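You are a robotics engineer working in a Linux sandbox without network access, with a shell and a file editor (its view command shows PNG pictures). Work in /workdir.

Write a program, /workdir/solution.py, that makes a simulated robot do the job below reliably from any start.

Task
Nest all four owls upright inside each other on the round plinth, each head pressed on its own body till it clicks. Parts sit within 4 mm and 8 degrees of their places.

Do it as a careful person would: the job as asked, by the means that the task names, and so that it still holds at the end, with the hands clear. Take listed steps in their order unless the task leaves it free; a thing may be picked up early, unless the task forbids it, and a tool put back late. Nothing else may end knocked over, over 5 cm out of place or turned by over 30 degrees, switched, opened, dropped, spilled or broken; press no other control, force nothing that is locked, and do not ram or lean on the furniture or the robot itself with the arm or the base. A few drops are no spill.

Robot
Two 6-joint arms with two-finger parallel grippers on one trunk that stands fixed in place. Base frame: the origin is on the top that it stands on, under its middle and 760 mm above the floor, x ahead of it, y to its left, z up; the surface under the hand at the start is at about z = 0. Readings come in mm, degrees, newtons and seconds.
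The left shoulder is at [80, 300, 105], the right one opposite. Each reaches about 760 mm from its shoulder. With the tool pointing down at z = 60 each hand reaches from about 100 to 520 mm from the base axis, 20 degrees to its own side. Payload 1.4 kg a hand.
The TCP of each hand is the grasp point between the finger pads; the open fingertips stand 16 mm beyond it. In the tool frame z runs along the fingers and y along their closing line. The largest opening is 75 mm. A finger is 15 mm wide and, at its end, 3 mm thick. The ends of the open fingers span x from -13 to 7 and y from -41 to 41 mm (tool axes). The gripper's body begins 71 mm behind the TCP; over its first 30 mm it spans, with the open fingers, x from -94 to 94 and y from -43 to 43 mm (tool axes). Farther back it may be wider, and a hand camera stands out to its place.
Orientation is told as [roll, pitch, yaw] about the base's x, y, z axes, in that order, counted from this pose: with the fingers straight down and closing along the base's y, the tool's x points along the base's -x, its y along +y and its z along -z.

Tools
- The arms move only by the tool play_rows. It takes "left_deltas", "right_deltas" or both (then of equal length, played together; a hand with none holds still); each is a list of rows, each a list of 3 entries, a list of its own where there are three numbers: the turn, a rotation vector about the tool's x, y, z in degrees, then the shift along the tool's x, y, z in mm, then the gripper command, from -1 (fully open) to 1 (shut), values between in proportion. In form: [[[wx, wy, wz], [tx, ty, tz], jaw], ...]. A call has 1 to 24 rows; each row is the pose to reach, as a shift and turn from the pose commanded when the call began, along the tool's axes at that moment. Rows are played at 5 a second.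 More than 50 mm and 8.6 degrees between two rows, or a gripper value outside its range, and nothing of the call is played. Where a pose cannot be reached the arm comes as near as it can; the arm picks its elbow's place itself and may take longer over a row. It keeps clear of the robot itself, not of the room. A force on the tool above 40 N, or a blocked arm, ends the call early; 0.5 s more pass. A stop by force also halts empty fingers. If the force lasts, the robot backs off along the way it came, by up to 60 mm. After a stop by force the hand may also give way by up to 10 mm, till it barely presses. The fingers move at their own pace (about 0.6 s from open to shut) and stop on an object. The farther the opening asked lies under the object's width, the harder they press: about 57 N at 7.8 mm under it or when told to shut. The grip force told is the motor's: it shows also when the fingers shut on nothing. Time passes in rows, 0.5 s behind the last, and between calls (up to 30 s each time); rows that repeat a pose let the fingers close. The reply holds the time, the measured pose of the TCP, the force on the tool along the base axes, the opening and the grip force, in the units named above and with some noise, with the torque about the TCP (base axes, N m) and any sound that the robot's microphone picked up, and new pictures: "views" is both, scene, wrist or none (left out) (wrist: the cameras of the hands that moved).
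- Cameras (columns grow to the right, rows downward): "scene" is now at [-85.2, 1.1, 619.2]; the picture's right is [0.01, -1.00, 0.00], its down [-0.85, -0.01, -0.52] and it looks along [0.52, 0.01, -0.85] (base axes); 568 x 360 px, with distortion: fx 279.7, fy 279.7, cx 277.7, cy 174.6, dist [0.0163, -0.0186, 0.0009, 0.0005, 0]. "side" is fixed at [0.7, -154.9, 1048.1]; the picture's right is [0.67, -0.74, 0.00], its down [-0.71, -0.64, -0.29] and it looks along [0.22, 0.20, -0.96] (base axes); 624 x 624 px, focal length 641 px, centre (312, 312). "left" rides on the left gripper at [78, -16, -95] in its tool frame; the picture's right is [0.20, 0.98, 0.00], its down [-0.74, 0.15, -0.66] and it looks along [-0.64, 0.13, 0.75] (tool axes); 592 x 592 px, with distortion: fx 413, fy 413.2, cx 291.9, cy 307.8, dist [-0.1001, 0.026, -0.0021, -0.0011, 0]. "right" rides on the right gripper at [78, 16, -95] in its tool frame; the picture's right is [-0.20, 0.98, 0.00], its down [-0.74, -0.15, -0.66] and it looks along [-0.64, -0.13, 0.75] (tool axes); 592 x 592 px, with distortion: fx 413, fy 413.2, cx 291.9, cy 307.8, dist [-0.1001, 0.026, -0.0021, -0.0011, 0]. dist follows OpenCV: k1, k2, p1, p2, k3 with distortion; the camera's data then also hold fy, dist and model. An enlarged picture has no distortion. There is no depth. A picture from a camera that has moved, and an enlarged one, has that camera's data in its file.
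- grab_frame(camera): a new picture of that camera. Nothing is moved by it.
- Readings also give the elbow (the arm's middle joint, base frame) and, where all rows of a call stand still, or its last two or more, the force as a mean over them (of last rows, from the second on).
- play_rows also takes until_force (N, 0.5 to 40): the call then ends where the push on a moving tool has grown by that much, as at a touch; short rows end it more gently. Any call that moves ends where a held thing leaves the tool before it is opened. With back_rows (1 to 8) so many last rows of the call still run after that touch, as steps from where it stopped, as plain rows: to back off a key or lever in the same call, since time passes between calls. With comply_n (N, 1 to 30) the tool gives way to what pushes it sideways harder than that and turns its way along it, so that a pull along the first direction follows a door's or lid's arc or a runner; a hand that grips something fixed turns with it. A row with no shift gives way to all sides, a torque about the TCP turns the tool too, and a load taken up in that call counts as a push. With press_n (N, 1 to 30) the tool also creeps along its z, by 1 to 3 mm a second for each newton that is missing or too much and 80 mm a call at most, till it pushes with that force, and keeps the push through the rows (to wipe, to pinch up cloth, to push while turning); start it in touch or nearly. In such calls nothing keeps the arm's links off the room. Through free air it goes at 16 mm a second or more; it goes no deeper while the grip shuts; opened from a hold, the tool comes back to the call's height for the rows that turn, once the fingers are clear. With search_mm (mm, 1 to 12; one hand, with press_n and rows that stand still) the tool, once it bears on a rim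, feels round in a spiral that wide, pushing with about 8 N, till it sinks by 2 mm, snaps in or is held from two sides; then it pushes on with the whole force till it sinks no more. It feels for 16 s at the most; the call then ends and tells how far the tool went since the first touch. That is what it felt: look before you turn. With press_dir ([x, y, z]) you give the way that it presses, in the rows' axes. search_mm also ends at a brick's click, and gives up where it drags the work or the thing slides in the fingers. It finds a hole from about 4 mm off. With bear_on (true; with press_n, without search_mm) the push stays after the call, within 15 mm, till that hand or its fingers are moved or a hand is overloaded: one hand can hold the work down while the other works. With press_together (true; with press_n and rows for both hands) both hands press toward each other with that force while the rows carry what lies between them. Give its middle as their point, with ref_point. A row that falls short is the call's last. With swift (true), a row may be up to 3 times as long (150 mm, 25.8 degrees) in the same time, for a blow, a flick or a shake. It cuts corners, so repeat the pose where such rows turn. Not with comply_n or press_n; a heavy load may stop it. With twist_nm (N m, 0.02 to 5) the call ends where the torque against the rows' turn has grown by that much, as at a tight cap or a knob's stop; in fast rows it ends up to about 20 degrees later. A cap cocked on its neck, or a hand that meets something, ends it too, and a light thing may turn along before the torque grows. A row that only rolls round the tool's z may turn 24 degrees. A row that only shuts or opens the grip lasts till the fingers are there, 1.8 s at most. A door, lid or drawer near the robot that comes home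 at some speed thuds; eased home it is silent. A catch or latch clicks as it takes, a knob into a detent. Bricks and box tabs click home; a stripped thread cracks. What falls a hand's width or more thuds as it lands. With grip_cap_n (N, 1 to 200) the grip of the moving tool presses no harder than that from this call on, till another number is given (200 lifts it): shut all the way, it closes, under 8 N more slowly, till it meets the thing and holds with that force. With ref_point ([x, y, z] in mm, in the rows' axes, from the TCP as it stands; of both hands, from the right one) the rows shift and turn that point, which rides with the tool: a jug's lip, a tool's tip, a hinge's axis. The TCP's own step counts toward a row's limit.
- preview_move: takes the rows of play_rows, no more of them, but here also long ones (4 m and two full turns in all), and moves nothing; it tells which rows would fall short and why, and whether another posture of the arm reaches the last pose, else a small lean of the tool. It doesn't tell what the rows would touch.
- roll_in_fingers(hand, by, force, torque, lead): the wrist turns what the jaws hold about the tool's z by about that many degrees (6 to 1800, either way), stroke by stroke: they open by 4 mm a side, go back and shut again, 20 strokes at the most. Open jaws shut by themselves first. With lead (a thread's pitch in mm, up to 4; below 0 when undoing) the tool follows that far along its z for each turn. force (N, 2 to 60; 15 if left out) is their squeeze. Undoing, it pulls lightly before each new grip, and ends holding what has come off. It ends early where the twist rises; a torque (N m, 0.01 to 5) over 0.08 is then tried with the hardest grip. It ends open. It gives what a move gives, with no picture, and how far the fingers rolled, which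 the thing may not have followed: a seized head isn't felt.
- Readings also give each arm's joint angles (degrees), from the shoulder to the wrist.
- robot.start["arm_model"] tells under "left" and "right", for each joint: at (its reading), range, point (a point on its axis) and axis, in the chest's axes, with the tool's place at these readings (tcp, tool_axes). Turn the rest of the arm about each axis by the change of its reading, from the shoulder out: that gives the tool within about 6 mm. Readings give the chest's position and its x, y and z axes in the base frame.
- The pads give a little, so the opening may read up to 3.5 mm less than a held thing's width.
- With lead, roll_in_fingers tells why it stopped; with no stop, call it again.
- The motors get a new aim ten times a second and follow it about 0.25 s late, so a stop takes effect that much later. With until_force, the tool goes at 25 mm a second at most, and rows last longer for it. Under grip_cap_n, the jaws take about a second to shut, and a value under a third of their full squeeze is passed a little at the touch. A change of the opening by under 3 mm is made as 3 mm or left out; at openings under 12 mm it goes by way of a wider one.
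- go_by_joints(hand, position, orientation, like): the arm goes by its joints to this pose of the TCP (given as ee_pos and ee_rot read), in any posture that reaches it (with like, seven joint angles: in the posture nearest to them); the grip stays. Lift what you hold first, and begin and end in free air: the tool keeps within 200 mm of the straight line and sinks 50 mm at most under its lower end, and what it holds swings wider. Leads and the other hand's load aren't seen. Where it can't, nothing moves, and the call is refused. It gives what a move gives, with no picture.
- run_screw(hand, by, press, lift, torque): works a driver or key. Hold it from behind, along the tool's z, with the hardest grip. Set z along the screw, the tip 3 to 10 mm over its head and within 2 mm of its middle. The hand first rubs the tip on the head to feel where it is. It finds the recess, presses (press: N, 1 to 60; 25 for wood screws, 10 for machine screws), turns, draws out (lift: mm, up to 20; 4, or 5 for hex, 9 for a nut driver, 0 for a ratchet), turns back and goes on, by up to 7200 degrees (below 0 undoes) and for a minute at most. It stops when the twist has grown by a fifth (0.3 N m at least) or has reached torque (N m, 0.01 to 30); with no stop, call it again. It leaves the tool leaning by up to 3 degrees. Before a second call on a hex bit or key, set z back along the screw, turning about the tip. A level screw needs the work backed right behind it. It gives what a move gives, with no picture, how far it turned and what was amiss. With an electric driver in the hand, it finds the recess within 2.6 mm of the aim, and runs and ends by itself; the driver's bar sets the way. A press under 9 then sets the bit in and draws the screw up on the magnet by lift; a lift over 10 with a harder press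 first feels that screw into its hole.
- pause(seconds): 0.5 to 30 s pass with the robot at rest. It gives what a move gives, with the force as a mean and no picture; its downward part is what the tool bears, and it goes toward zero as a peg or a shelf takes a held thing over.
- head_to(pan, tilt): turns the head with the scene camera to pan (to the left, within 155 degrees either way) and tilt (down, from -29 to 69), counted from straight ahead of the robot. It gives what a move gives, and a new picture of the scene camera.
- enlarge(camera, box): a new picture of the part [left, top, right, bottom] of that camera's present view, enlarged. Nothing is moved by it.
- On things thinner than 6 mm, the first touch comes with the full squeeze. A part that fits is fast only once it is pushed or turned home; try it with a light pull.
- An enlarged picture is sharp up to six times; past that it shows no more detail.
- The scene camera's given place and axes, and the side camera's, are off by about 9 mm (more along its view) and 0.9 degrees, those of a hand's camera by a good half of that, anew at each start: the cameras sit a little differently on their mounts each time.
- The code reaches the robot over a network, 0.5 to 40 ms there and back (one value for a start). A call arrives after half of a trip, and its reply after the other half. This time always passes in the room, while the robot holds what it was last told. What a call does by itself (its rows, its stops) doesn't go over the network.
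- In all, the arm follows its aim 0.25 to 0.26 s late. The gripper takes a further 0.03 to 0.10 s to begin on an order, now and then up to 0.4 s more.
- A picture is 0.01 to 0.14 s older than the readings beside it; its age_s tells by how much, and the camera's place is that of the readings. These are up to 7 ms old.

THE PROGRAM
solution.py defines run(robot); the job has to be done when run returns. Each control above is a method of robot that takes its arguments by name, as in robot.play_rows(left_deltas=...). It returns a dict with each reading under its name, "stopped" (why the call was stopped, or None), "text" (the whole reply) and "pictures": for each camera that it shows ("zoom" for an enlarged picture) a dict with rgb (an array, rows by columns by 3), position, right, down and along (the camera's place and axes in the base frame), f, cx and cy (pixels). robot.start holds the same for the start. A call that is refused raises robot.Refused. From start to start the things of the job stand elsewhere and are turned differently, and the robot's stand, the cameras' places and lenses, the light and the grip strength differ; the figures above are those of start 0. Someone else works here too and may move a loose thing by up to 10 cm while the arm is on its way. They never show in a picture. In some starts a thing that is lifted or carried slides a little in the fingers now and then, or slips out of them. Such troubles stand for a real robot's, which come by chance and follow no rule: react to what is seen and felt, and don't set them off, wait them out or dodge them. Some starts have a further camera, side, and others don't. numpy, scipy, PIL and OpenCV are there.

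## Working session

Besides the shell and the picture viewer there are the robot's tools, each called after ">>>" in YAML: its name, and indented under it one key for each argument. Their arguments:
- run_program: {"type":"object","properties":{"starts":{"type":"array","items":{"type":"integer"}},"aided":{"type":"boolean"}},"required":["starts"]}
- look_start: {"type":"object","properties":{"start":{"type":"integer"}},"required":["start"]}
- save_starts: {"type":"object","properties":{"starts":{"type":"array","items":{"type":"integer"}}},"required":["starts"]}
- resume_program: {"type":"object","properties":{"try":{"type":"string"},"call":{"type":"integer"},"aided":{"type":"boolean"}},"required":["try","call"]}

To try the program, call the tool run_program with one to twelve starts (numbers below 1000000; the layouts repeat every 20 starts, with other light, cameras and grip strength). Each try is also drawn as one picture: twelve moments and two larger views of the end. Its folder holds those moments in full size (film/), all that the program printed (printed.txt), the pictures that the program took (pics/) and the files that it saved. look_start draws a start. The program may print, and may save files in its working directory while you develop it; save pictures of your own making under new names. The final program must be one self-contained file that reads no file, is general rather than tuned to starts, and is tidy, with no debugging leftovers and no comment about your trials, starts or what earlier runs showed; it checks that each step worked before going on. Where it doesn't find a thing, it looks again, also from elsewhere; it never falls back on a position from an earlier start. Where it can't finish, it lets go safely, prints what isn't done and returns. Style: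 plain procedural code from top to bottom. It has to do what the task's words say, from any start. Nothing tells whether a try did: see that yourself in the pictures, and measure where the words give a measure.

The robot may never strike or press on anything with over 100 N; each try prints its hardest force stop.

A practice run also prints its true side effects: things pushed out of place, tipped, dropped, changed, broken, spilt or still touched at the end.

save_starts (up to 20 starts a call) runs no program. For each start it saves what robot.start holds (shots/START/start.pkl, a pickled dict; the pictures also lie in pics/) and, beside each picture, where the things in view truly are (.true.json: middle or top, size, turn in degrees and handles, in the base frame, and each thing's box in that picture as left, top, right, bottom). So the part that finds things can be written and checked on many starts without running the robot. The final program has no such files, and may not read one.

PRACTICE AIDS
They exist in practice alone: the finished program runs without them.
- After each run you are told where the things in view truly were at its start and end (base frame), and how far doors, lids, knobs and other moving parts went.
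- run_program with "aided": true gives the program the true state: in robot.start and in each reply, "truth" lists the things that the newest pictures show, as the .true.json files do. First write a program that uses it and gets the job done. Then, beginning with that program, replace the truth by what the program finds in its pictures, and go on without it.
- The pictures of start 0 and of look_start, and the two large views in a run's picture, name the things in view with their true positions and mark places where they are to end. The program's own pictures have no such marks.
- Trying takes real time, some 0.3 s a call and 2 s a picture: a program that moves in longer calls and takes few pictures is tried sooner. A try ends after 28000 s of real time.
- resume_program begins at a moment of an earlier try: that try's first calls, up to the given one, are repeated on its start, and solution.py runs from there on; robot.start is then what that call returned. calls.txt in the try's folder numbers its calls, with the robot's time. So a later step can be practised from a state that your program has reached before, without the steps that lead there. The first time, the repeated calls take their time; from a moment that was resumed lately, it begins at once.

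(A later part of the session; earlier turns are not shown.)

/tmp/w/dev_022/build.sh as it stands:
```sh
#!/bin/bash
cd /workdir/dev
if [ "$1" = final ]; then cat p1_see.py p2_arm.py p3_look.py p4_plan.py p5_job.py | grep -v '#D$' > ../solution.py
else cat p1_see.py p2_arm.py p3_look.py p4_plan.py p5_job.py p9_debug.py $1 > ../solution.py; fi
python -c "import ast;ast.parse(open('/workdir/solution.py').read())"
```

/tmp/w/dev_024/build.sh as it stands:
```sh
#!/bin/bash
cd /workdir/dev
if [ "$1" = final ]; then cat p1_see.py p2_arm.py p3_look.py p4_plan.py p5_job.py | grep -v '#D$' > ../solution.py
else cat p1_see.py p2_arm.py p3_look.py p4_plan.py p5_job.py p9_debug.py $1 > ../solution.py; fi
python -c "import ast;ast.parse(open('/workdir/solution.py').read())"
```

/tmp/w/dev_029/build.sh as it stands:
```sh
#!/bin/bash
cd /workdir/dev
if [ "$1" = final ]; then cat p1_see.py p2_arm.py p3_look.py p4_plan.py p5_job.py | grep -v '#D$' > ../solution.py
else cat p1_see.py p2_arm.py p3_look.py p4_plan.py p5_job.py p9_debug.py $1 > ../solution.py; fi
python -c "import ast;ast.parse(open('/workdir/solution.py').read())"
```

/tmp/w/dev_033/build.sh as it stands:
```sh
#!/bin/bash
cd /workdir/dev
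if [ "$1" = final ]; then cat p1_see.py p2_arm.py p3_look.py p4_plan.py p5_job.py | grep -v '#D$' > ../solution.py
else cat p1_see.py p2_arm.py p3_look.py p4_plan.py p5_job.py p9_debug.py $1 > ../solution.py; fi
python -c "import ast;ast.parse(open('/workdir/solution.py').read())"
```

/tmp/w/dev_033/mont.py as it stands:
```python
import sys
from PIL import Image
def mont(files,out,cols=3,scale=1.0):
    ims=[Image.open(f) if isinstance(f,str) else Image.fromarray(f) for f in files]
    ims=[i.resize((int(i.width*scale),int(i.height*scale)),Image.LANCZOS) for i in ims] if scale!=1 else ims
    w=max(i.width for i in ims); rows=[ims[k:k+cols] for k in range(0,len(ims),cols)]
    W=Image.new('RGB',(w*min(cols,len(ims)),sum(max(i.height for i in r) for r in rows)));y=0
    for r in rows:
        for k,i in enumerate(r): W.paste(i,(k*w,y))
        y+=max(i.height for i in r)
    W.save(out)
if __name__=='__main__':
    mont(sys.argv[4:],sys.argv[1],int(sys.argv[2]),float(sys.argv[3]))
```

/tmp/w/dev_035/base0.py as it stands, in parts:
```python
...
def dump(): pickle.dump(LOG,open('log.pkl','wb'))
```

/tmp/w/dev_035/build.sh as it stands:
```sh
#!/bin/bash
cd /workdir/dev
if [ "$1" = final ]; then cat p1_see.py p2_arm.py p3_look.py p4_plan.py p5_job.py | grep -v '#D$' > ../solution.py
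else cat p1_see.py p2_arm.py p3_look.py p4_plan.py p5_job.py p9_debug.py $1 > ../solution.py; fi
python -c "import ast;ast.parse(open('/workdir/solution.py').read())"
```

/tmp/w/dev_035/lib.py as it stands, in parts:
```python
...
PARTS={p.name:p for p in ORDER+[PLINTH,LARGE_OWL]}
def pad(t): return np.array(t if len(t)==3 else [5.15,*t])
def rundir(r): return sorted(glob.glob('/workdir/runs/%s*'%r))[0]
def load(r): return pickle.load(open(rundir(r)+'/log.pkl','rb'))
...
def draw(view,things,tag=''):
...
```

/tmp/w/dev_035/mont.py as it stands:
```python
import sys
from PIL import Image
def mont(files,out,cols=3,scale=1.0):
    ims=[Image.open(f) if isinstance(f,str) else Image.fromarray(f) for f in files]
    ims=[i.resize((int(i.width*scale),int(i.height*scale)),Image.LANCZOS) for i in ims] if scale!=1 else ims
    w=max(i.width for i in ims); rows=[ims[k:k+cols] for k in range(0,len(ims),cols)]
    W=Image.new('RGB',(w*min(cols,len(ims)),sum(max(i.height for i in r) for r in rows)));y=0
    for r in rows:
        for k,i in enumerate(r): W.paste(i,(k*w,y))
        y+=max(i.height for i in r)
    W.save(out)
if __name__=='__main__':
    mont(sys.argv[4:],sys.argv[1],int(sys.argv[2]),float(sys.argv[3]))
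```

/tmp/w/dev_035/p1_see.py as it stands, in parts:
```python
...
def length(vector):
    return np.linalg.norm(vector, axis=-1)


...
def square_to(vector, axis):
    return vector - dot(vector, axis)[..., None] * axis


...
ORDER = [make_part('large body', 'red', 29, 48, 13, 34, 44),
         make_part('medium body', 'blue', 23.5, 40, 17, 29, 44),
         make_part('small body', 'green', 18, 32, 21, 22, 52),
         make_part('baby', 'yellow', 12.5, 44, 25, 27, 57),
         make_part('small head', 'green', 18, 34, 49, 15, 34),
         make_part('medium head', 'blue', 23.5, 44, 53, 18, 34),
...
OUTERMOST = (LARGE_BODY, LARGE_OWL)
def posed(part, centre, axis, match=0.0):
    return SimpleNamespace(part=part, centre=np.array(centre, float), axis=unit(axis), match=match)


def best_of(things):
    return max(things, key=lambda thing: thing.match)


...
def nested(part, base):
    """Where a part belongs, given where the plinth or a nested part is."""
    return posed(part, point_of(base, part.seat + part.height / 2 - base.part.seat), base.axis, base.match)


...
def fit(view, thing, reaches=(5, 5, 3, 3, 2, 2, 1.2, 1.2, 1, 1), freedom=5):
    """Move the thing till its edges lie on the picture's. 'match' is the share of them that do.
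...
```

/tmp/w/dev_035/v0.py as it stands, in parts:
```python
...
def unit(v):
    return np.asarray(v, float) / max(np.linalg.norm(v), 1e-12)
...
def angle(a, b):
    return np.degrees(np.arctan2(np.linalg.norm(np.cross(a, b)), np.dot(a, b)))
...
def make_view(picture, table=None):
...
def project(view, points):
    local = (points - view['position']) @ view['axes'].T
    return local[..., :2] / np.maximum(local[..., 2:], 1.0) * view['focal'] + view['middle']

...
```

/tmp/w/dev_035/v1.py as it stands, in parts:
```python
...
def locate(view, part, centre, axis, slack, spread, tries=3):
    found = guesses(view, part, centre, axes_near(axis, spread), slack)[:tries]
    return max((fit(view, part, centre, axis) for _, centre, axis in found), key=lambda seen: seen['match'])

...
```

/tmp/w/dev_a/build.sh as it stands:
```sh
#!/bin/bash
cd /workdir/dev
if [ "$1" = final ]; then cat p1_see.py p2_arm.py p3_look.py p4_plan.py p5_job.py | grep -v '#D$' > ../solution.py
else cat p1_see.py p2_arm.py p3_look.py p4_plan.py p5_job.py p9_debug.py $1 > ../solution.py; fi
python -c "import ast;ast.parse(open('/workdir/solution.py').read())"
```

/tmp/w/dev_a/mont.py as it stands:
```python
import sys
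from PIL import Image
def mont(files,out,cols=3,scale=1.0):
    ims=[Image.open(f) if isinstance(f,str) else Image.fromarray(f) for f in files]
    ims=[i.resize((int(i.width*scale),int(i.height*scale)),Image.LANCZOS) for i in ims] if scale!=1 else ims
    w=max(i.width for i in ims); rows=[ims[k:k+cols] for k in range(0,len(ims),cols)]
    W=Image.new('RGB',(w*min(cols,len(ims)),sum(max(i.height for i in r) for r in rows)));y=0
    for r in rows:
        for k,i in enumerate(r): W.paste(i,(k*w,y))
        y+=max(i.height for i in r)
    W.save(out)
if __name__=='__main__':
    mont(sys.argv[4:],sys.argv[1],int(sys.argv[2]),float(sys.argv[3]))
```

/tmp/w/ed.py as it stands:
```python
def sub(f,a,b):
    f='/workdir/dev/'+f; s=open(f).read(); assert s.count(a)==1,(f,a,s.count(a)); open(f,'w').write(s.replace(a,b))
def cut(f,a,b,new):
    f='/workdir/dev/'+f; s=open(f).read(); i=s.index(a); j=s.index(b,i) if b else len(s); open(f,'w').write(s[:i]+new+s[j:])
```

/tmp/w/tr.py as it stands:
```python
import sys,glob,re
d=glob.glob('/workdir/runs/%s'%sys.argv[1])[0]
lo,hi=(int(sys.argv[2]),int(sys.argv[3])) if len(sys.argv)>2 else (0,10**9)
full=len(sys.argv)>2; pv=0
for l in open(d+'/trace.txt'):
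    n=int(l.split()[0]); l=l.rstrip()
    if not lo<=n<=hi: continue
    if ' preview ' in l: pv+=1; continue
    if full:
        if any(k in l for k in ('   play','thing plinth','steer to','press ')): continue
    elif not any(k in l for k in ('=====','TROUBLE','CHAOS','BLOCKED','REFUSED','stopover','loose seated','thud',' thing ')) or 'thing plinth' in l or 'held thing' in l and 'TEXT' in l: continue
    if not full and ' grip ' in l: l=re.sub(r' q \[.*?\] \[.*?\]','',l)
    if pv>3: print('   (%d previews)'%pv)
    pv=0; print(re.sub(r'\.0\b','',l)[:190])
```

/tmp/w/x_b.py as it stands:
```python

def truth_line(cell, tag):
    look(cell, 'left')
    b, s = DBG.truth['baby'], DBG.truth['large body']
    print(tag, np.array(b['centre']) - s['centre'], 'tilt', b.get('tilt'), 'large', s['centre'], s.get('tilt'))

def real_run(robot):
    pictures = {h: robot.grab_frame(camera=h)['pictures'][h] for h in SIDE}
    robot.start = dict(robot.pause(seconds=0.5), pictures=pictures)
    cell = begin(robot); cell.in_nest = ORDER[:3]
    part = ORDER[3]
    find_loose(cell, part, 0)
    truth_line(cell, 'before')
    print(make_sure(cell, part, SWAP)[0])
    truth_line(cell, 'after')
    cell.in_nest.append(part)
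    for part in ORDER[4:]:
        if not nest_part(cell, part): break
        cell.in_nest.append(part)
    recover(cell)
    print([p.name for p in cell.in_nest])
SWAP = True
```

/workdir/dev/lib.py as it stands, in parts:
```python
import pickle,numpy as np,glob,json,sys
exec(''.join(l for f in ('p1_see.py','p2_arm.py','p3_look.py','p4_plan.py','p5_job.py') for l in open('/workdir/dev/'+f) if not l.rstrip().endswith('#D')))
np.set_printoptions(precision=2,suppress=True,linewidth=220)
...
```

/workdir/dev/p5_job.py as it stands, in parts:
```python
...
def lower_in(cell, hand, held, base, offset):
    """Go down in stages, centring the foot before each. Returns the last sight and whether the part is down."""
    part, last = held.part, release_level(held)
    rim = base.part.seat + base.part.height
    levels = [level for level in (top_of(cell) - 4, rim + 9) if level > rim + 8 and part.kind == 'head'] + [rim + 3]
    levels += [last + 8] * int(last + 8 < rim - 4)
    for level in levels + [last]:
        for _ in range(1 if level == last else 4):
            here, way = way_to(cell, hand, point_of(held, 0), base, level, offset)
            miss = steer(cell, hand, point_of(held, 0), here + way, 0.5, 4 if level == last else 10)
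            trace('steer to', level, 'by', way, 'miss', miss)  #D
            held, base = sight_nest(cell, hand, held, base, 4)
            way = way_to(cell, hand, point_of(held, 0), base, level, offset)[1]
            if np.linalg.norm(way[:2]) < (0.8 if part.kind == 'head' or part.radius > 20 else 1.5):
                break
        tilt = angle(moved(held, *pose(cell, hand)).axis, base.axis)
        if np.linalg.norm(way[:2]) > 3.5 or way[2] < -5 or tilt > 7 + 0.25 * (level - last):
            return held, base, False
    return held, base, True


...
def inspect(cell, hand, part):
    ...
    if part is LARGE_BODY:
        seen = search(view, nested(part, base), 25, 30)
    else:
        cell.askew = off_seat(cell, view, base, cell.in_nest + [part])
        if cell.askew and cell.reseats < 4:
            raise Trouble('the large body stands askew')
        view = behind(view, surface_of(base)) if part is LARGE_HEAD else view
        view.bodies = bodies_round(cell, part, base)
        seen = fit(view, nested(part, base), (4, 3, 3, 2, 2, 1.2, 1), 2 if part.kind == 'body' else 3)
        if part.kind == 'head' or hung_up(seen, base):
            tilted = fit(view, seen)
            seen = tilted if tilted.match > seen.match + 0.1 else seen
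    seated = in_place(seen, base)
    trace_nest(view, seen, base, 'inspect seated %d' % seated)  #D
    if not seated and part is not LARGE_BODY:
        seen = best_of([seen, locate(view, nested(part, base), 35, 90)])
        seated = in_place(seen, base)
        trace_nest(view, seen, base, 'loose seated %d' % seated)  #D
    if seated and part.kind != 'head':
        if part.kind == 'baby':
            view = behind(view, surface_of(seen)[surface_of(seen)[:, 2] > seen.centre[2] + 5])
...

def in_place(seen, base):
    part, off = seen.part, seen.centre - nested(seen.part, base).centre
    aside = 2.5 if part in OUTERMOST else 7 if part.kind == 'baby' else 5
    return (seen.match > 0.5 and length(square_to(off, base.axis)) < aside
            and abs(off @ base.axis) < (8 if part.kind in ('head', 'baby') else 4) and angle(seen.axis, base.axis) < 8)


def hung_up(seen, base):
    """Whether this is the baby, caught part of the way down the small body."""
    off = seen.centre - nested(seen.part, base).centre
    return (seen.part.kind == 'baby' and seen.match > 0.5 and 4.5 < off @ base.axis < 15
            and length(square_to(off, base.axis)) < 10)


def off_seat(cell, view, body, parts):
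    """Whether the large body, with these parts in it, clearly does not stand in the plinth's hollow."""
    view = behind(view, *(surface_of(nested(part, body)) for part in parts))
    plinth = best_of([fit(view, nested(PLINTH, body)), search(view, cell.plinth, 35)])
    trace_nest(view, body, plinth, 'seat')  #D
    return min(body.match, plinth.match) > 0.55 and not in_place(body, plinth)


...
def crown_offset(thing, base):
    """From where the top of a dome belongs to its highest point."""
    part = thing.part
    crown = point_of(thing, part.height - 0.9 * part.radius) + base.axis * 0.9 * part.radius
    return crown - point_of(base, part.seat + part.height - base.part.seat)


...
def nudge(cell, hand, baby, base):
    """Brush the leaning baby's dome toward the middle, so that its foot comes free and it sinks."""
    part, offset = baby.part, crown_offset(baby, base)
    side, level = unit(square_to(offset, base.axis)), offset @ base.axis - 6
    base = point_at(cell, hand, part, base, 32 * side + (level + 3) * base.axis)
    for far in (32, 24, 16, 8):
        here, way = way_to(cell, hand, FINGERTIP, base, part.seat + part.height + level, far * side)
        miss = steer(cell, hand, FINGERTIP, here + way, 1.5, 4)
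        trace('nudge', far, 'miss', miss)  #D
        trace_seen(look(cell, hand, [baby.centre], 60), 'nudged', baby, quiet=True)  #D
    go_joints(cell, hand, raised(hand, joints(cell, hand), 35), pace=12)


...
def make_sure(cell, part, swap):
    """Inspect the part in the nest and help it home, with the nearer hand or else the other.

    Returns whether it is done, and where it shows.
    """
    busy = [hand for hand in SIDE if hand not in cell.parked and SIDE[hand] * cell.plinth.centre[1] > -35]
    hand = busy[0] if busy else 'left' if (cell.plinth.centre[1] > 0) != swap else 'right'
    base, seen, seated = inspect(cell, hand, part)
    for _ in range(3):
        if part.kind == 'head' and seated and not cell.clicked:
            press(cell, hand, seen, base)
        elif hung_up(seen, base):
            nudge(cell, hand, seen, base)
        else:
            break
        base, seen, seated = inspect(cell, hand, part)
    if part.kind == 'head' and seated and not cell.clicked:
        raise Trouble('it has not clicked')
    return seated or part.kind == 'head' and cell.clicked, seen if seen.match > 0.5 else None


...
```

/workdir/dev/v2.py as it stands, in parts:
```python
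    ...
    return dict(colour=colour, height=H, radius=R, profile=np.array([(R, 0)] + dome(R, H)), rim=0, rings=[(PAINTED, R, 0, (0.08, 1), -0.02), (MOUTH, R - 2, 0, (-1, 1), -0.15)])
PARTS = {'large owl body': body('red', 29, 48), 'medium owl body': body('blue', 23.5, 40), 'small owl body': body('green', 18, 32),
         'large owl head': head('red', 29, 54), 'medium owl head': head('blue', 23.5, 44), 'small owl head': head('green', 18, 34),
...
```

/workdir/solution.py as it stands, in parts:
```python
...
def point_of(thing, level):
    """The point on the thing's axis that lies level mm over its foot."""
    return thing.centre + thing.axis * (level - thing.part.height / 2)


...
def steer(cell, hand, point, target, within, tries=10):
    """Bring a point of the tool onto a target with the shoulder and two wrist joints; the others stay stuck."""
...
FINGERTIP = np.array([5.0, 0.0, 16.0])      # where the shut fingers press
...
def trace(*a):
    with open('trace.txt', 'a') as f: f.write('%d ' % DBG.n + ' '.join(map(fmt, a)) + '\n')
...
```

View /tmp/w/m.png

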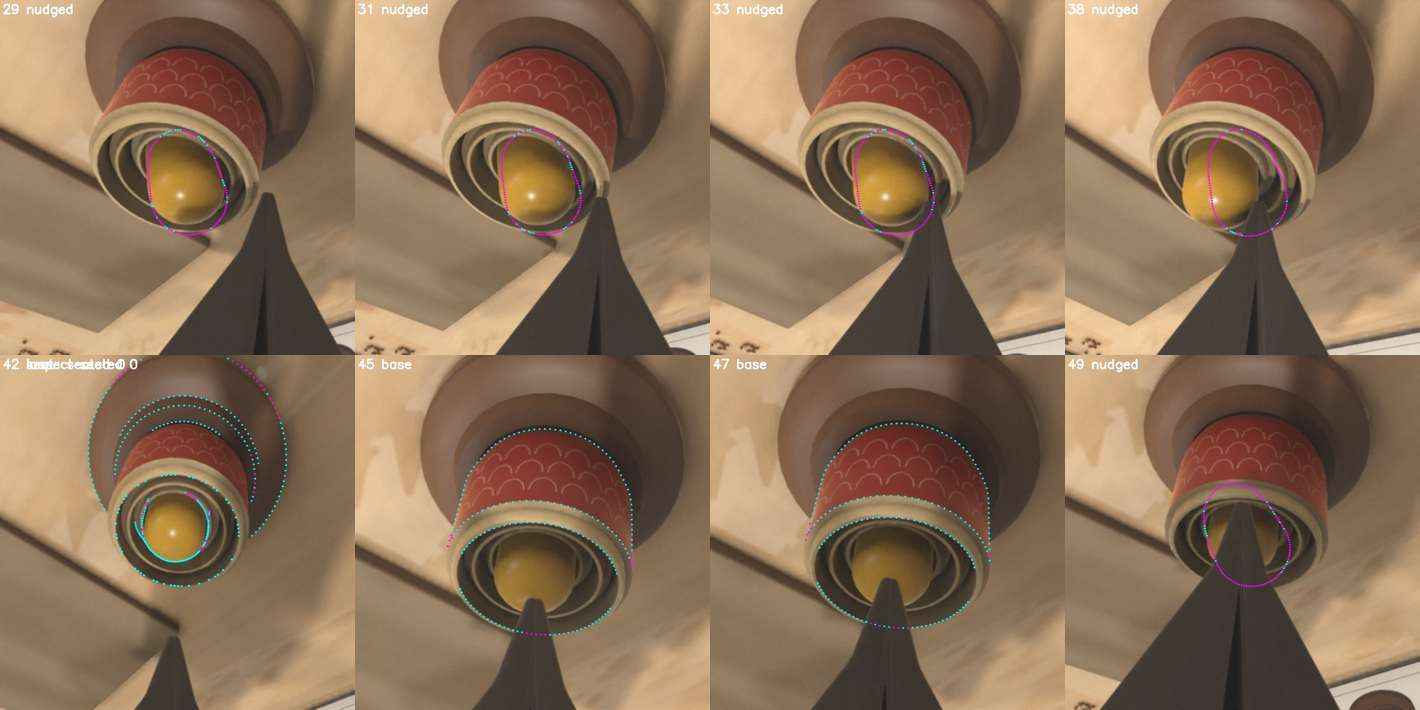

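```bash
cd /workdir/dev; cat > /tmp/w/b38.py <<'E'
import sys; sys.path.insert(0,'/workdir/dev')
from lib import *
from mont import mont
r='038'; calls,seen=load(r)
last=None
for n,c in enumerate(calls[:82]):
    if isinstance(c[2],dict):
        T={t['name']:t for t in c[2].get('truth',[])}
        if 'baby owl' in T and (T['baby owl']['centre'],T['baby owl']['tilt'])!=last:
            last=T['baby owl']['centre'],T['baby owl']['tilt']; print(n,last)
print(sorted(glob.glob(rundir(r)+'/pics/*.png'))[:30])
E
python /tmp/w/b38.py | sed 's#/workdir/runs/038_start203/pics/##g'
```

```text
0 ([252.0, -39.0, 53.0], 18)
34 ([248.0, -43.0, 55.0], 10)
39 ([249.0, -40.0, 47.0], 0)
['354_zoom.png', '355_left.png', '356_right.png', '364_scene.png', '365_zoom.png', '366_zoom.png', '367_zoom.png', '368_zoom.png', '369_left.png', '374_zoom.png', '377_zoom.png', '379_zoom.png', '384_zoom.png', '386_zoom.png', '388_zoom.png', '393_zoom.png', '398_zoom.png', '401_zoom.png', '403_zoom.png', '405_zoom.png', '407_zoom.png', '409_zoom.png', '411_zoom.png', '415_zoom.png', '418_zoom.png', '420_zoom.png', '422_zoom.png', '424_zoom.png', '428_zoom.png', '431_zoom.png']
```

```bash
cd /workdir/dev; cat > /tmp/w/b38.py <<'E'
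import sys; sys.path.insert(0,'/workdir/dev')
from lib import *
from mont import mont
r='038'; calls,seen=load(r)
def vw(n,f):
    cam,p=list(calls[n][2]['pictures'].items())[0]
    e=[s for s in seen if s[0]==n and s[1].startswith('inspect')][0]
    v=make_view(dict(p,rgb=cv2.imread(rundir(r)+'/pics/%d_zoom.png'%f)[...,::-1]),e[2]['table'])
    v.position,v.axes=e[2]['position'],e[2]['axes']
    return v,[posed(PARTS[a],b,c,d) for a,b,c,d in e[3]]
if __name__=='__main__':
    v,(baby,base)=vw(42,398)
    v.bodies=[nested(p,base) for p in ORDER[:3]]
    print('sight tilt',angle(v.position-base.centre,base.axis), length(v.position-base.centre))
    g=nested(baby.part,base)
    g2=fit(v,g,(4,3,3,2,2,1.2,1),2); print(g2.centre-g.centre,g2.match)
    t=g
    for reach in (4,3,3,2,2,1.2,1):
        t=fit(v,t,(reach,),3); print(reach,t.centre-g.centre,t.match)
    c=project(v,baby.centre).astype(int)
    def crop(im): return cv2.resize(im[c[1]-110:c[1]+110,c[0]-110:c[0]+110],None,fx=2.2,fy=2.2,interpolation=cv2.INTER_CUBIC)
    mont([crop(np.uint8(v.rgb)),crop(draw(v,[baby])),crop(draw(v,[g2]))],'/tmp/w/m.png',3,1)
E
python /tmp/w/b38.py
```

```text
sight tilt 28.815951706081215 193.22161027868572
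[-1.27 -0.41 -0.04] 0.8412698412698413
4 [-2.4   1.68  3.02] 0.5081967213114754
3 [-4.21  4.16  7.07] 0.6666666666666666
3 [-4.93  5.26  8.76] 0.7692307692307693
2 [-5.3   5.78  9.61] 0.7794117647058824
2 [-5.4   5.95  9.87] 0.8142857142857143
1.2 [-5.44  5.99  9.97] 0.8428571428571429
1 [-5.52  6.06 10.12] 0.8571428571428571
```

View /tmp/w/m.png

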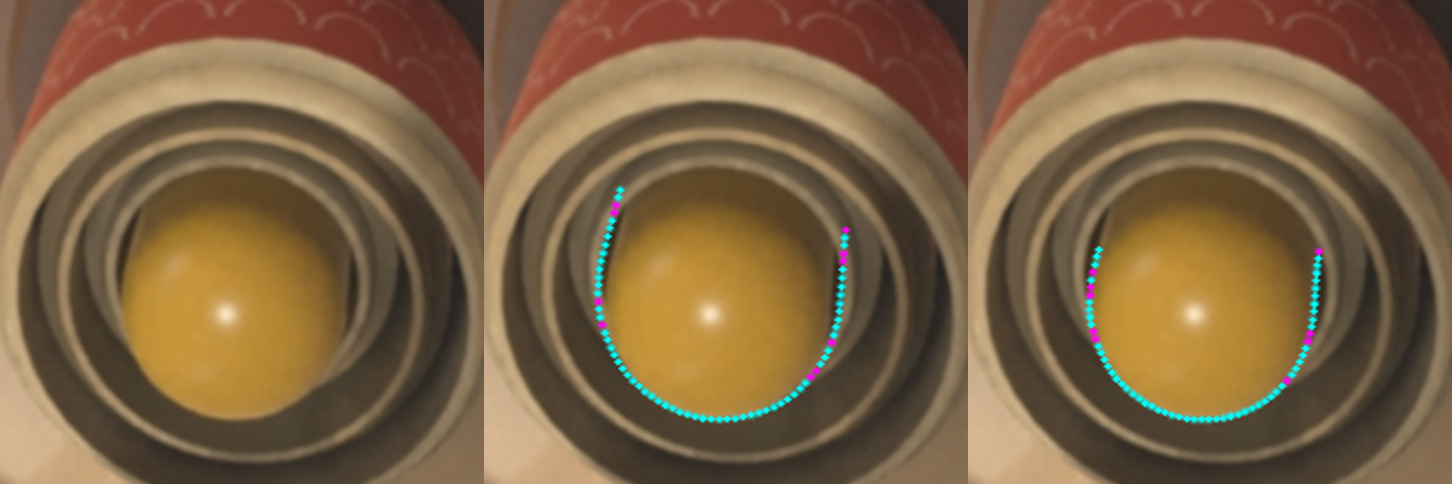

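```bash
cd /workdir/dev; cat > /tmp/w/bset.py <<'E'
import sys; sys.path.insert(0,'/workdir/dev')
from lib import *
out=[]
for d in sorted(glob.glob('/workdir/runs/0[123]*/log.pkl')):
    x=pickle.load(open(d,'rb'))
    if len(x)!=2: continue
    calls,seen=x; d=d[:-8]
    files=sorted((f for f in glob.glob(d+'/pics/*.png') if '/000_' not in f),key=lambda f:int(f.split('/')[-1].split('_')[0]))
    total=sum(len(c[2]['pictures']) for c in calls[1:] if isinstance(c[2],dict))
    for s in seen:
        if not (s[1].startswith('inspect') and s[3][0][0]=='baby'): continue
        n=s[0]; cam,p=list(calls[n][2]['pictures'].items())[0]
        k=sum(len(c[2]['pictures']) for c in calls[1:n] if isinstance(c[2],dict))+len(files)-total
        T={}
        for c in calls[:n+1]:
            if isinstance(c[2],dict): T.update({t['name']:t for t in c[2].get('truth',[])})
        if 'baby owl' not in T or k<0: continue
        out.append(dict(tag=d.split('/')[-1].replace('_start','s')+':%d'%n,file=files[k],p=p,e=s[2],base=s[3][1],true=np.array(T['baby owl']['centre'])-T['large owl body']['centre'],tilt=T['baby owl']['tilt']))
pickle.dump(out,open('/tmp/w/bset.pkl','wb')); print(len(out))
E
python /tmp/w/bset.py
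cat > /tmp/w/bvar.py <<'E'
import sys; sys.path.insert(0,'/workdir/dev')
from lib import *
def case(c):
    v=make_view(dict(c['p'],rgb=cv2.imread(c['file'])[...,::-1]),pad(c['e']['table'])); v.position,v.axes=c['e']['position'],c['e']['axes']
    a,b,cc,d=c['base']; base=posed(PARTS[a],b,cc,d); v.bodies=[nested(p,base) for p in ORDER[:3]]
    return v,base
if __name__=='__main__':
  for c in pickle.load(open('/tmp/w/bset.pkl','rb')):
    v,base=case(c); g=nested(PARTS['baby'],base)
    f=lambda s:'%4.1f %4.1f %.2f'%((s.centre-g.centre)@base.axis,length(square_to(s.centre-g.centre,base.axis)),s.match)
    f2=fit(v,g,(4,3,3,2,2,1.2,1),2); f23=fit(v,f2,(1,1,0.8,0.8),3); f3=fit(v,g,(4,3,3,2,2,1.2,1),3)
    hung=c['true'][2]>12
    if hung or f2.match<0.8 or f2.match<f3.match-0.05 or abs((f23.centre-g.centre)@base.axis)>2 or abs((f3.centre-g.centre)@base.axis)>2.5 or length(f2.centre-g.centre)>2.5:
        print(c['tag'],'HUNG'*int(hung),c['true'][:2],c['tilt'],'| f2',f(f2),'| f23',f(f23),'| f3',f(f3))
E
python /tmp/w/bvar.py
```

```text
64
016s2:195  [0. 1.] 0 | f2 -0.0  0.7 0.71 | f23  0.5  0.0 0.79 | f3  0.4  0.1 0.73
017s10:254  [-1.  0.] 0 | f2 -0.0  1.3 0.84 | f23  0.7  1.8 0.91 | f3  3.9  4.4 0.85
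029s23:1071  [ 0. -6.] 16 | f2 -0.0  3.1 0.82 | f23  1.5  1.8 0.91 | f3  1.5  1.8 0.90
029s28:357  [-3.  1.] 7 | f2 -0.0  2.3 0.75 | f23  0.5  2.4 0.79 | f3  4.2  4.0 0.67
033s40:404  [-1.  2.] 0 | f2 -0.0  2.7 0.87 | f23  1.2  2.2 0.83 | f3  1.3  2.2 0.83
033s46:380  [-1. -1.] 0 | f2 -0.0  0.5 0.78 | f23  0.7  0.9 0.77 | f3  0.8  1.0 0.76
033s46:494  [ 0. -3.] 0 | f2 -0.0  3.1 0.81 | f23 -0.1  3.0 0.87 | f3  4.1  5.2 0.85
033s46:505  [ 0. -3.] 0 | f2 -0.0  3.1 0.81 | f23  0.3  3.2 0.83 | f3  0.3  3.3 0.81
034s49:276  [-1.  0.] 0 | f2 -0.0  0.8 0.84 | f23  0.7  1.2 0.92 | f3  0.6  1.2 0.90
036s203:17 HUNG [2. 1.] 18 | f2 -0.0  1.2 0.40 | f23  2.3  1.0 0.43 | f3  8.3  2.7 0.87
036s203:34 HUNG [1. 1.] 18 | f2  0.0  0.9 0.36 | f23  1.3  0.8 0.39 | f3  8.5  2.7 0.85
036s203:54 HUNG [1. 1.] 18 | f2 -0.0  0.9 0.38 | f23  1.9  1.1 0.38 | f3  8.6  2.7 0.83
037s203:18 HUNG [2. 1.] 18 | f2  0.0  8.9 0.44 | f23  3.7  6.3 0.65 | f3  8.2  2.7 0.87
037s203:37  [-2. -2.] 0 | f2  0.0  2.7 0.81 | f23  1.5  3.7 0.82 | f3  1.5  3.7 0.82
038s203:19 HUNG [2. 1.] 18 | f2 -0.0  4.3 0.33 | f23 -1.7  3.3 0.35 | f3 -2.3  2.9 0.35
038s203:42  [-1.  0.] 0 | f2  0.0  1.3 0.84 | f23  0.9  1.6 0.86 | f3 10.3  8.0 0.86
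038s203:59  [-1.  0.] 0 | f2  0.0  1.3 0.77 | f23  0.5  1.5 0.79 | f3 10.0  7.8 0.84
038s203:78  [-1.  0.] 0 | f2 -0.0  1.3 0.89 | f23  0.5  1.5 0.87 | f3 10.1  7.9 0.83
```

```bash
cd /workdir/dev; python - <<'E'
exec(open('/tmp/w/ed.py').read())
f='p5_job.py'
sub(f,'''(4, 3, 3, 2, 2, 1.2, 1), 2 if part.kind == 'body' else 3)
        if part.kind == 'head' or hung_up(seen, base):
            tilted = fit(view, seen)
            seen = tilted if tilted.match > seen.match + 0.1 else seen
''','''(4, 3, 3, 2, 2, 1.2, 1), 3 if part.kind == 'head' else 2)
        if part.kind == 'head':
            tilted = fit(view, seen)
            seen = tilted if tilted.match > seen.match + 0.1 else seen
        elif part.kind == 'baby' and seen.match < 0.7:
            leaning = locate(view, nested(part, base), 20, 30)
            seen = leaning if leaning.match > seen.match + 0.2 else seen
''')
cut(f,'def in_place(seen, base):','def off_seat(','''def in_place(seen, base):
    part, off = seen.part, seen.centre - nested(seen.part, base).centre
    return (seen.match > 0.5 and length(square_to(off, base.axis)) < (2.5 if part in OUTERMOST else 5)
            and abs(off @ base.axis) < (8 if part.kind == 'head' else 4) and angle(seen.axis, base.axis) < 8)


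''')
sub(f,'''    side, level = unit(square_to(offset, base.axis)), offset @ base.axis - 6
''','''    side, level = unit(square_to(offset, base.axis)), max(offset @ base.axis - 7, -1)
''')
sub(f,'(32, 24, 16, 8)','(32, 24, 17, 10)')
sub(f,'''        elif hung_up(seen, base):
''','''        elif part.kind == 'baby' and not seated and seen.match > 0.5 and length(crown_offset(seen, base)) < 18:
''')
E
sed -n '/^def inspect/,/^def in_place/p' p5_job.py; grep -n hung_up *.py
cat > /tmp/w/bvar2.py <<'E'
import sys; sys.path.insert(0,'/tmp/w')
from bvar import *
ok=0
for c in pickle.load(open('/tmp/w/bset.pkl','rb')):
    view,base=case(c); part=PARTS['baby']
    seen=fit(view,nested(part,base),(4,3,3,2,2,1.2,1),2)
    if seen.match<0.7:
        leaning=locate(view,nested(part,base),20,30); seen=leaning if leaning.match>seen.match+0.2 else seen
    seated=in_place(seen,base)
    if not seated: seen=best_of([seen,locate(view,nested(part,base),35,90)]); seated=in_place(seen,base)
    if c['true'][2]>12 or not seated: print(c['tag'],c['true'],seated,crown_offset(seen,base),seen.match)
    else: ok+=1
print(ok)
E
python /tmp/w/bvar2.py
```

```text
def inspect(cell, hand, part):
    """Look into the nest. Returns what bears the part, the part as it shows there, and whether it is in its place."""
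    try:
        view, base = face_nest(cell, hand, part, 25)
    except NestLost:
        face_nest(cell, hand, part, 70)
        view, base = face_nest(cell, hand, part, 25)
    if part is LARGE_BODY:
        seen = search(view, nested(part, base), 25, 30)
    else:
        cell.askew = off_seat(cell, view, base, cell.in_nest + [part])
        if cell.askew and cell.reseats < 4:
            raise Trouble('the large body stands askew')
        view = behind(view, surface_of(base)) if part is LARGE_HEAD else view
        view.bodies = bodies_round(cell, part, base)
        seen = fit(view, nested(part, base), (4, 3, 3, 2, 2, 1.2, 1), 3 if part.kind == 'head' else 2)
        if part.kind == 'head':
            tilted = fit(view, seen)
            seen = tilted if tilted.match > seen.match + 0.1 else seen
        elif part.kind == 'baby' and seen.match < 0.7:
            leaning = locate(view, nested(part, base), 20, 30)
            seen = leaning if leaning.match > seen.match + 0.2 else seen
    seated = in_place(seen, base)
    trace_nest(view, seen, base, 'inspect seated %d' % seated)  #D
    if not seated and part is not LARGE_BODY:
        seen = best_of([seen, locate(view, nested(part, base), 35, 90)])
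        seated = in_place(seen, base)
        trace_nest(view, seen, base, 'loose seated %d' % seated)  #D
    if seated and part.kind != 'head':
        if part.kind == 'baby':
            view = behind(view, surface_of(seen)[surface_of(seen)[:, 2] > seen.centre[2] + 5])
        view.bodies = [base]
        for body in (body for body in ORDER[1:3] if body in cell.in_nest + [part]):
            ring = fit(view, nested(body, base), (3, 3, 2, 2, 1.2, 1), 2)
            if ring.match > 0.5:
                cell.play[body.name] = ring.centre - nested(body, base).centre
            trace('   play', body.name, ring.centre - nested(body, base).centre, ring.match)  #D
    return base, seen, seated


def in_place(seen, base):
036s203:17 [ 2.  1. 16.] False [3.03 2.82 6.92] 1.0
036s203:34 [ 1.  1. 16.] False [3.   2.86 7.  ] 0.9855072463768116
036s203:54 [ 1.  1. 16.] False [2.97 2.83 7.03] 0.9855072463768116
037s203:18 [ 2.  1. 16.] False [3.07 2.88 6.85] 0.9855072463768116
038s203:19 [ 2.  1. 16.] False [3.24 4.06 6.38] 0.8636363636363636
59
```

```bash
cd /workdir/dev; python - <<'E'
s=open('/tmp/w/x_b.py').read()
i=s.index("    cell.in_nest.append(part)\n    for part"); s=s[:i]+"SWAP = True\n"
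open('/tmp/w/x_b.py','w').write(s)
E
./build.sh /tmp/w/x_b.py
```

```text
(no output)
```

>>> resume_program:
  try: "035_start203"
  call: 317
  aided: true

```text
start 203: the program ran to its end; ended at 330 s after 39 calls; force stops 0; side effects: none; picture: runs/039_start203/film.png
truly, at the start (base frame, mm): large owl body middle [318.0, -263.0, 32.0], turned -21.0 degrees; medium owl body middle [221.0, -150.0, 28.0], turned -111.0 degrees; small owl body middle [325.0, -187.0, 24.0], turned 84.0 degrees; baby owl middle [130.0, -215.0, 12.0], turned -70.0 degrees; large owl head middle [187.0, 240.0, 35.0], turned -90.0 degrees; medium owl head middle [187.0, 87.0, 30.0], turned -90.0 degrees; small owl head middle [201.0, 176.0, 25.0], turned -99.0 degrees; milk jug middle [395.0, 355.0, 50.0], turned -170.0 degrees; leaflet middle [554.0, -252.0, 133.0], turned -93.0 degrees; teapot lid middle [549.0, 233.0, 129.0], turned 110.0 degrees; teapot middle [550.0, 230.0, 59.0], turned 110.0 degrees; owl body board middle [256.0, -225.0, 4.0], turned -84.0 degrees; kettle middle [457.0, 503.0, 114.0], turned 165.0 degrees; kettle lid middle [484.0, 496.0, 215.0], turned to -0.0 degrees (shut 0.0, open 82.0); kettle base middle [487.0, 495.0, 12.0], turned 165.0 degrees; owl head board middle [187.0, 165.0, 4.0], turned -90.0 degrees
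truly, at the end (base frame, mm): large owl body middle [250.0, -40.0, 37.0], turned 39.0 degrees; medium owl body middle [250.0, -41.0, 37.0], turned -95.0 degrees; small owl body middle [250.0, -41.0, 37.0], turned 109.0 degrees; baby owl middle [251.0, -40.0, 47.0], turned 71.0 degrees; large owl head middle [187.0, 240.0, 35.0], turned -90.0 degrees; medium owl head middle [187.0, 87.0, 30.0], turned -90.0 degrees; small owl head middle [201.0, 176.0, 25.0], turned -99.0 degrees; owl plinth middle [250.0, -40.0, 9.0], turned -90.0 degrees; owl body board middle [256.0, -225.0, 4.0], turned -84.0 degrees; sugar bowl lid middle [480.0, 30.0, 76.0], turned 90.0 degrees; owl head board middle [187.0, 165.0, 4.0], turned -90.0 degrees; sugar bowl middle [480.0, 30.0, 33.0], turned 90.0 degrees; poetry book middle [300.0, -560.0, 33.0], turned 85.0 degrees; leaflet middle [554.0, -252.0, 133.0], turned -93.0 degrees; travel book middle [300.0, -560.0, 12.0], turned 98.0 degrees; lid middle [630.0, 40.0, 107.0], turned 90.0 degrees
truly, parts that move: kettle lid turns from 0 (shut) to 82 (open) degrees: -0 at the start, -0 to -0 on the way, -0 at the end; kettle switch turns from 0 (shut) to 14 (open) degrees: 0 at the start, 0 to 0 on the way, 0 at the end
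before [ 2.  1. 16.] tilt 18 large [250.0, -40.0, 37.0] 0
True
after [ 1.  0. 10.] tilt 0 large [250.0, -40.0, 37.0] 0
```

```bash
cd /workdir/dev; D=$(ls -d ../runs/039*); grep -v preview $D/trace.txt | grep -E 'nudge|seated' | grep -v nudged | cut -c1-150 | head -22; python /tmp/w/tr.py 038_start203 | cut -c1-150 | tail -12;  grep -E 'seated|nest foot' ../runs/038_start203/trace.txt | cut -c1-90 | tail -32
```

```text
19    inspect seated 0 foot 33.8 off [-2.0 -7.3] tilt 22.5 m 0.85 0.98 base [255.2 -44.3 40.1] [-0.03 0.00]
19    loose seated 0 foot 34.1 off [-5.1 -6.5] tilt 24.5 m 0.86 0.98 base [255.2 -44.3 40.1] [-0.03 0.00]
25 nudge 32 miss [0.29 0.62 -0.31]
28 nudge 24 miss [0.3 -0.5 1.4]
31 nudge 17 miss [0.55 -0.46 0.50]
33 nudge 10 miss [-0.5 -1.2 0.2]
38    inspect seated 1 foot 25.0 off [0.28 0.08] tilt 0.0 m 0.85 0.97 base [255.1 -43.5 39.6] [-0.03 0.00]
19    loose seated 0 foot 33.7 off [-1.8 -7.1] tilt 22.2 m 0.86 0.98 base [255.5 -44.2 40.1] [-0.03 0.00]
42    loose seated 0 foot 38.4 off [-7.3 -8.3] tilt 26.7 m 0.88 0.98 base [255.1 -43.8 39.5] [-0.03 0.00]
59    loose seated 0 foot 38.4 off [-7.2 -8.4] tilt 26.7 m 0.86 0.97 base [256.2 -43.1 39.5] [-0.03 0.00]
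78    loose seated 0 foot 38.6 off [8.2 1.6] tilt 26.6 m 0.88 0.97 base [256.2 -43.2 39.5] [-0.03 0.00]
87   thing small head [208 174 22] tilt 3 m 0.86 true [201, 176, 25] 0
174   thing medium head [186 93 29] tilt 7 m 0.83 true [187, 87, 30] 0
234    loose seated 0 foot 52 off [-2.2 -1.6] tilt 12.1 m 0.94 0.97 base [249.4 -36.1 36.6] [0.01 -0.02]
311   thing large head [187 245 32] tilt 1 m 0.83 true [187, 240, 35] 0
138    nest foot 55.9 off [0.78 0.40] tilt 0.1 m 0.86 0.91 base [253.2 -44.5 40.2] [-0.03 
147    inspect seated 1 foot 51.1 off [-1.3 -0.7] tilt 0.0 m 0.77 0.97 base [249.4 -36.4 3
166    inspect seated 1 foot 49.9 off [-0.9 -1.2] tilt 0.0 m 0.84 0.98 base [248.9 -36.1 3
198    nest foot 107.4 off [-10.4 23.2] tilt 3.0 m 0.69 0.96 base [255.9 -43.8 41.0] [-0.0
200    nest foot 105.7 off [2.3 -0.9] tilt 8.0 m 0.68 0.94 base [256.0 -44.9 41.5] [-0.04 
205    nest foot 79.2 off [-0.72 -0.66] tilt 3.9 m 0.72 0.93 base [255.7 -44.3 41.0] [-0.0
209    nest foot 78.7 off [-0.43 -0.37] tilt 3.9 m 0.71 0.93 base [256.0 -44.2 41.0] [-0.0
212    nest foot 70.4 off [0.91 0.25] tilt 2.9 m 0.77 0.94 base [255.0 -44.3 40.7] [-0.03 
217    nest foot 70.3 off [0.24 0.52] tilt 2.8 m 0.71 0.92 base [254.7 -44.8 40.7] [-0.03 
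220    nest foot 62.7 off [0.04 -0.28] tilt 1.9 m 0.74 0.93 base [254.3 -44.8 40.8] [-0.03
225    nest foot 59.3 off [-0.23 0.57] tilt 0.8 m 0.74 0.89 base [253.8 -45.3 41.0] [-0.02
234    inspect seated 0 foot 52.0 off [-2.2 -1.6] tilt 12.1 m 0.94 0.97 base [249.4 -36.1 
234    loose seated 0 foot 52.0 off [-2.2 -1.6] tilt 12.1 m 0.94 0.97 base [249.4 -36.1 36
258    nest foot 109.2 off [-17.6 -17.9] tilt 1.8 m 0.88 0.90 base [250.5 -36.5 38.4] [0.0
260    nest foot 107.7 off [2.5 2.1] tilt 9.4 m 0.96 0.85 base [250.3 -35.0 38.6] [0.01 -0
263    nest foot 79.5 off [0.45 -0.22] tilt 4.3 m 0.94 0.87 base [249.9 -35.9 38.3] [0.01 
266    nest foot 71.2 off [0.7 -1.1] tilt 2.9 m 0.93 0.89 base [249.4 -35.5 37.8] [0.02 -0
272    nest foot 71.1 off [-0.30 -0.59] tilt 2.9 m 0.95 0.91 base [249.5 -35.4 37.8] [0.02
275    nest foot 64.1 off [0.32 0.28] tilt 1.8 m 0.94 0.93 base [249.3 -35.7 37.6] [0.02 -
280    nest foot 54.5 off [-0.22 -0.15] tilt 0.3 m 0.95 0.90 base [249.8 -36.0 37.4] [0.02
286    inspect seated 1 foot 52.5 off [1.00 0.92] tilt 0.0 m 0.78 0.96 base [250.4 -37.8 3
302    inspect seated 1 foot 51.6 off [0.92 0.68] tilt 0.0 m 0.86 0.98 base [249.6 -37.2 3
338    nest foot 125.3 off [-11.6 31.1] tilt 1.5 m 0.81 0.89 base [255.3 -44.7 40.4] [-0.0
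340    nest foot 117.6 off [0.3 -1.7] tilt 8.9 m 0.87 0.91 base [257.2 -44.7 41.2] [-0.04 
348    nest foot 91.4 off [0.43 0.72] tilt 4.5 m 0.88 0.93 base [255.6 -45.0 41.1] [-0.03 
353    nest foot 92.3 off [0.21 0.09] tilt 4.6 m 0.86 0.93 base [255.5 -45.0 41.2] [-0.03 
356    nest foot 70.4 off [0.60 0.15] tilt 1.5 m 0.87 0.96 base [254.5 -45.0 40.3] [-0.03 
359    nest foot 62.3 off [-0.77 0.37] tilt 0.6 m 0.86 0.95 base [255.0 -45.0 40.6] [-0.03
361    nest foot 62.4 off [0.15 -0.24] tilt 0.7 m 0.87 0.98 base [255.3 -44.6 40.4] [-0.03
366    nest foot 59.7 off [0.19 0.73] tilt 0.1 m 0.78 0.97 base [254.7 -44.3 40.7] [-0.03 
375    inspect seated 1 foot 56.7 off [0.22 0.18] tilt 0.0 m 0.91 0.93 base [250.0 -36.4 3
392    inspect seated 1 foot 55.3 off [1.2 1.0] tilt 0.0 m 0.90 0.93 base [250.1 -36.7 36.
```

```bash
cd /workdir/dev; ./build.sh final; awk 'length>120 {print FILENAME": "FNR": "length}' ../solution.py; grep -n -E 'trace|DBG|#D' ../solution.py; sed -n '/^def crown_offset/,/^def press/p' ../solution.py
```

```text
../solution.py: 1710: 123
def crown_offset(thing, base):
    """From where the top of a dome belongs to its highest point."""
    part = thing.part
    crown = point_of(thing, part.height - 0.9 * part.radius) + base.axis * 0.9 * part.radius
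    return crown - point_of(base, part.seat + part.height - base.part.seat)


def point_at(cell, hand, part, base, offset):
    """Bring the shut fingertips over where the part's top belongs, with an offset. Returns the base as seen from there."""
    set_fingers(cell, hand, 0, grip_cap_n=GRIP_FORCE)
    for height in (22, 9):
        here, way = way_to(cell, hand, FINGERTIP, base, part.seat + part.height, offset)
        go_joints(cell, hand, raised(hand, facing_pose(hand, here + way, FINGERTIP), height), pace=15)
        view = look(cell, hand, [base.centre, here + way], 42)
        base = find_base(cell, view, base, 4, part)
    return base


def nudge(cell, hand, baby, base):
    """Brush the leaning baby's dome toward the middle, so that its foot comes free and it sinks."""
    part, offset = baby.part, crown_offset(baby, base)
    side, level = unit(square_to(offset, base.axis)), max(offset @ base.axis - 7, -1)
    base = point_at(cell, hand, part, base, 32 * side + (level + 3) * base.axis)
    for far in (32, 24, 17, 10):
        here, way = way_to(cell, hand, FINGERTIP, base, part.seat + part.height + level, far * side)
        miss = steer(cell, hand, FINGERTIP, here + way, 1.5, 4)
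    go_joints(cell, hand, raised(hand, joints(cell, hand), 35), pace=12)


def press(cell, hand, head, base):
```

```bash
cd /workdir/dev; python - <<'E'
exec(open('/tmp/w/ed.py').read())
f='p5_job.py'
sub(f,'''"""Bring the shut fingertips over where the part's top belongs, with an offset. Returns the base as seen from there."""''','''"""Bring the shut fingertips over a spot at an offset from where the part's top belongs. Returns the base anew."""''')
sub(f,'''        miss = steer(cell, hand, FINGERTIP, here + way, 1.5, 4)
        trace('nudge', far, 'miss', miss)  #D
''','''        steer(cell, hand, FINGERTIP, here + way, 1.5, 4)
''')
sub(f,'''            miss = steer(cell, hand, point_of(held, 0), here + way, 0.5, 4 if level == last else 10)
            trace('steer to', level, 'by', way, 'miss', miss)  #D
''','''            steer(cell, hand, point_of(held, 0), here + way, 0.5, 4 if level == last else 10)
            trace('steer to', level, 'by', way)  #D
''')
E
./build.sh final; awk 'length>120 {print FILENAME": "FNR": "length}' ../solution.py
python - <<'E'
import ast
t=ast.parse(open('/workdir/solution.py').read())
for f in [n for n in t.body if isinstance(n,ast.FunctionDef)]:
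    st={n.id for n in ast.walk(f) if isinstance(n,ast.Name) and isinstance(n.ctx,ast.Store)}|{a.arg for a in f.args.args}
    ld={n.id for n in ast.walk(f) if isinstance(n,ast.Name) and isinstance(n.ctx,ast.Load)}
    if st-ld-{'_'}: print(f.name,st-ld-{'_'})
E
md5sum ../solution.py
```

```text
fbf159654e090f0b28fe2a53404ef5b6  ../solution.py
```

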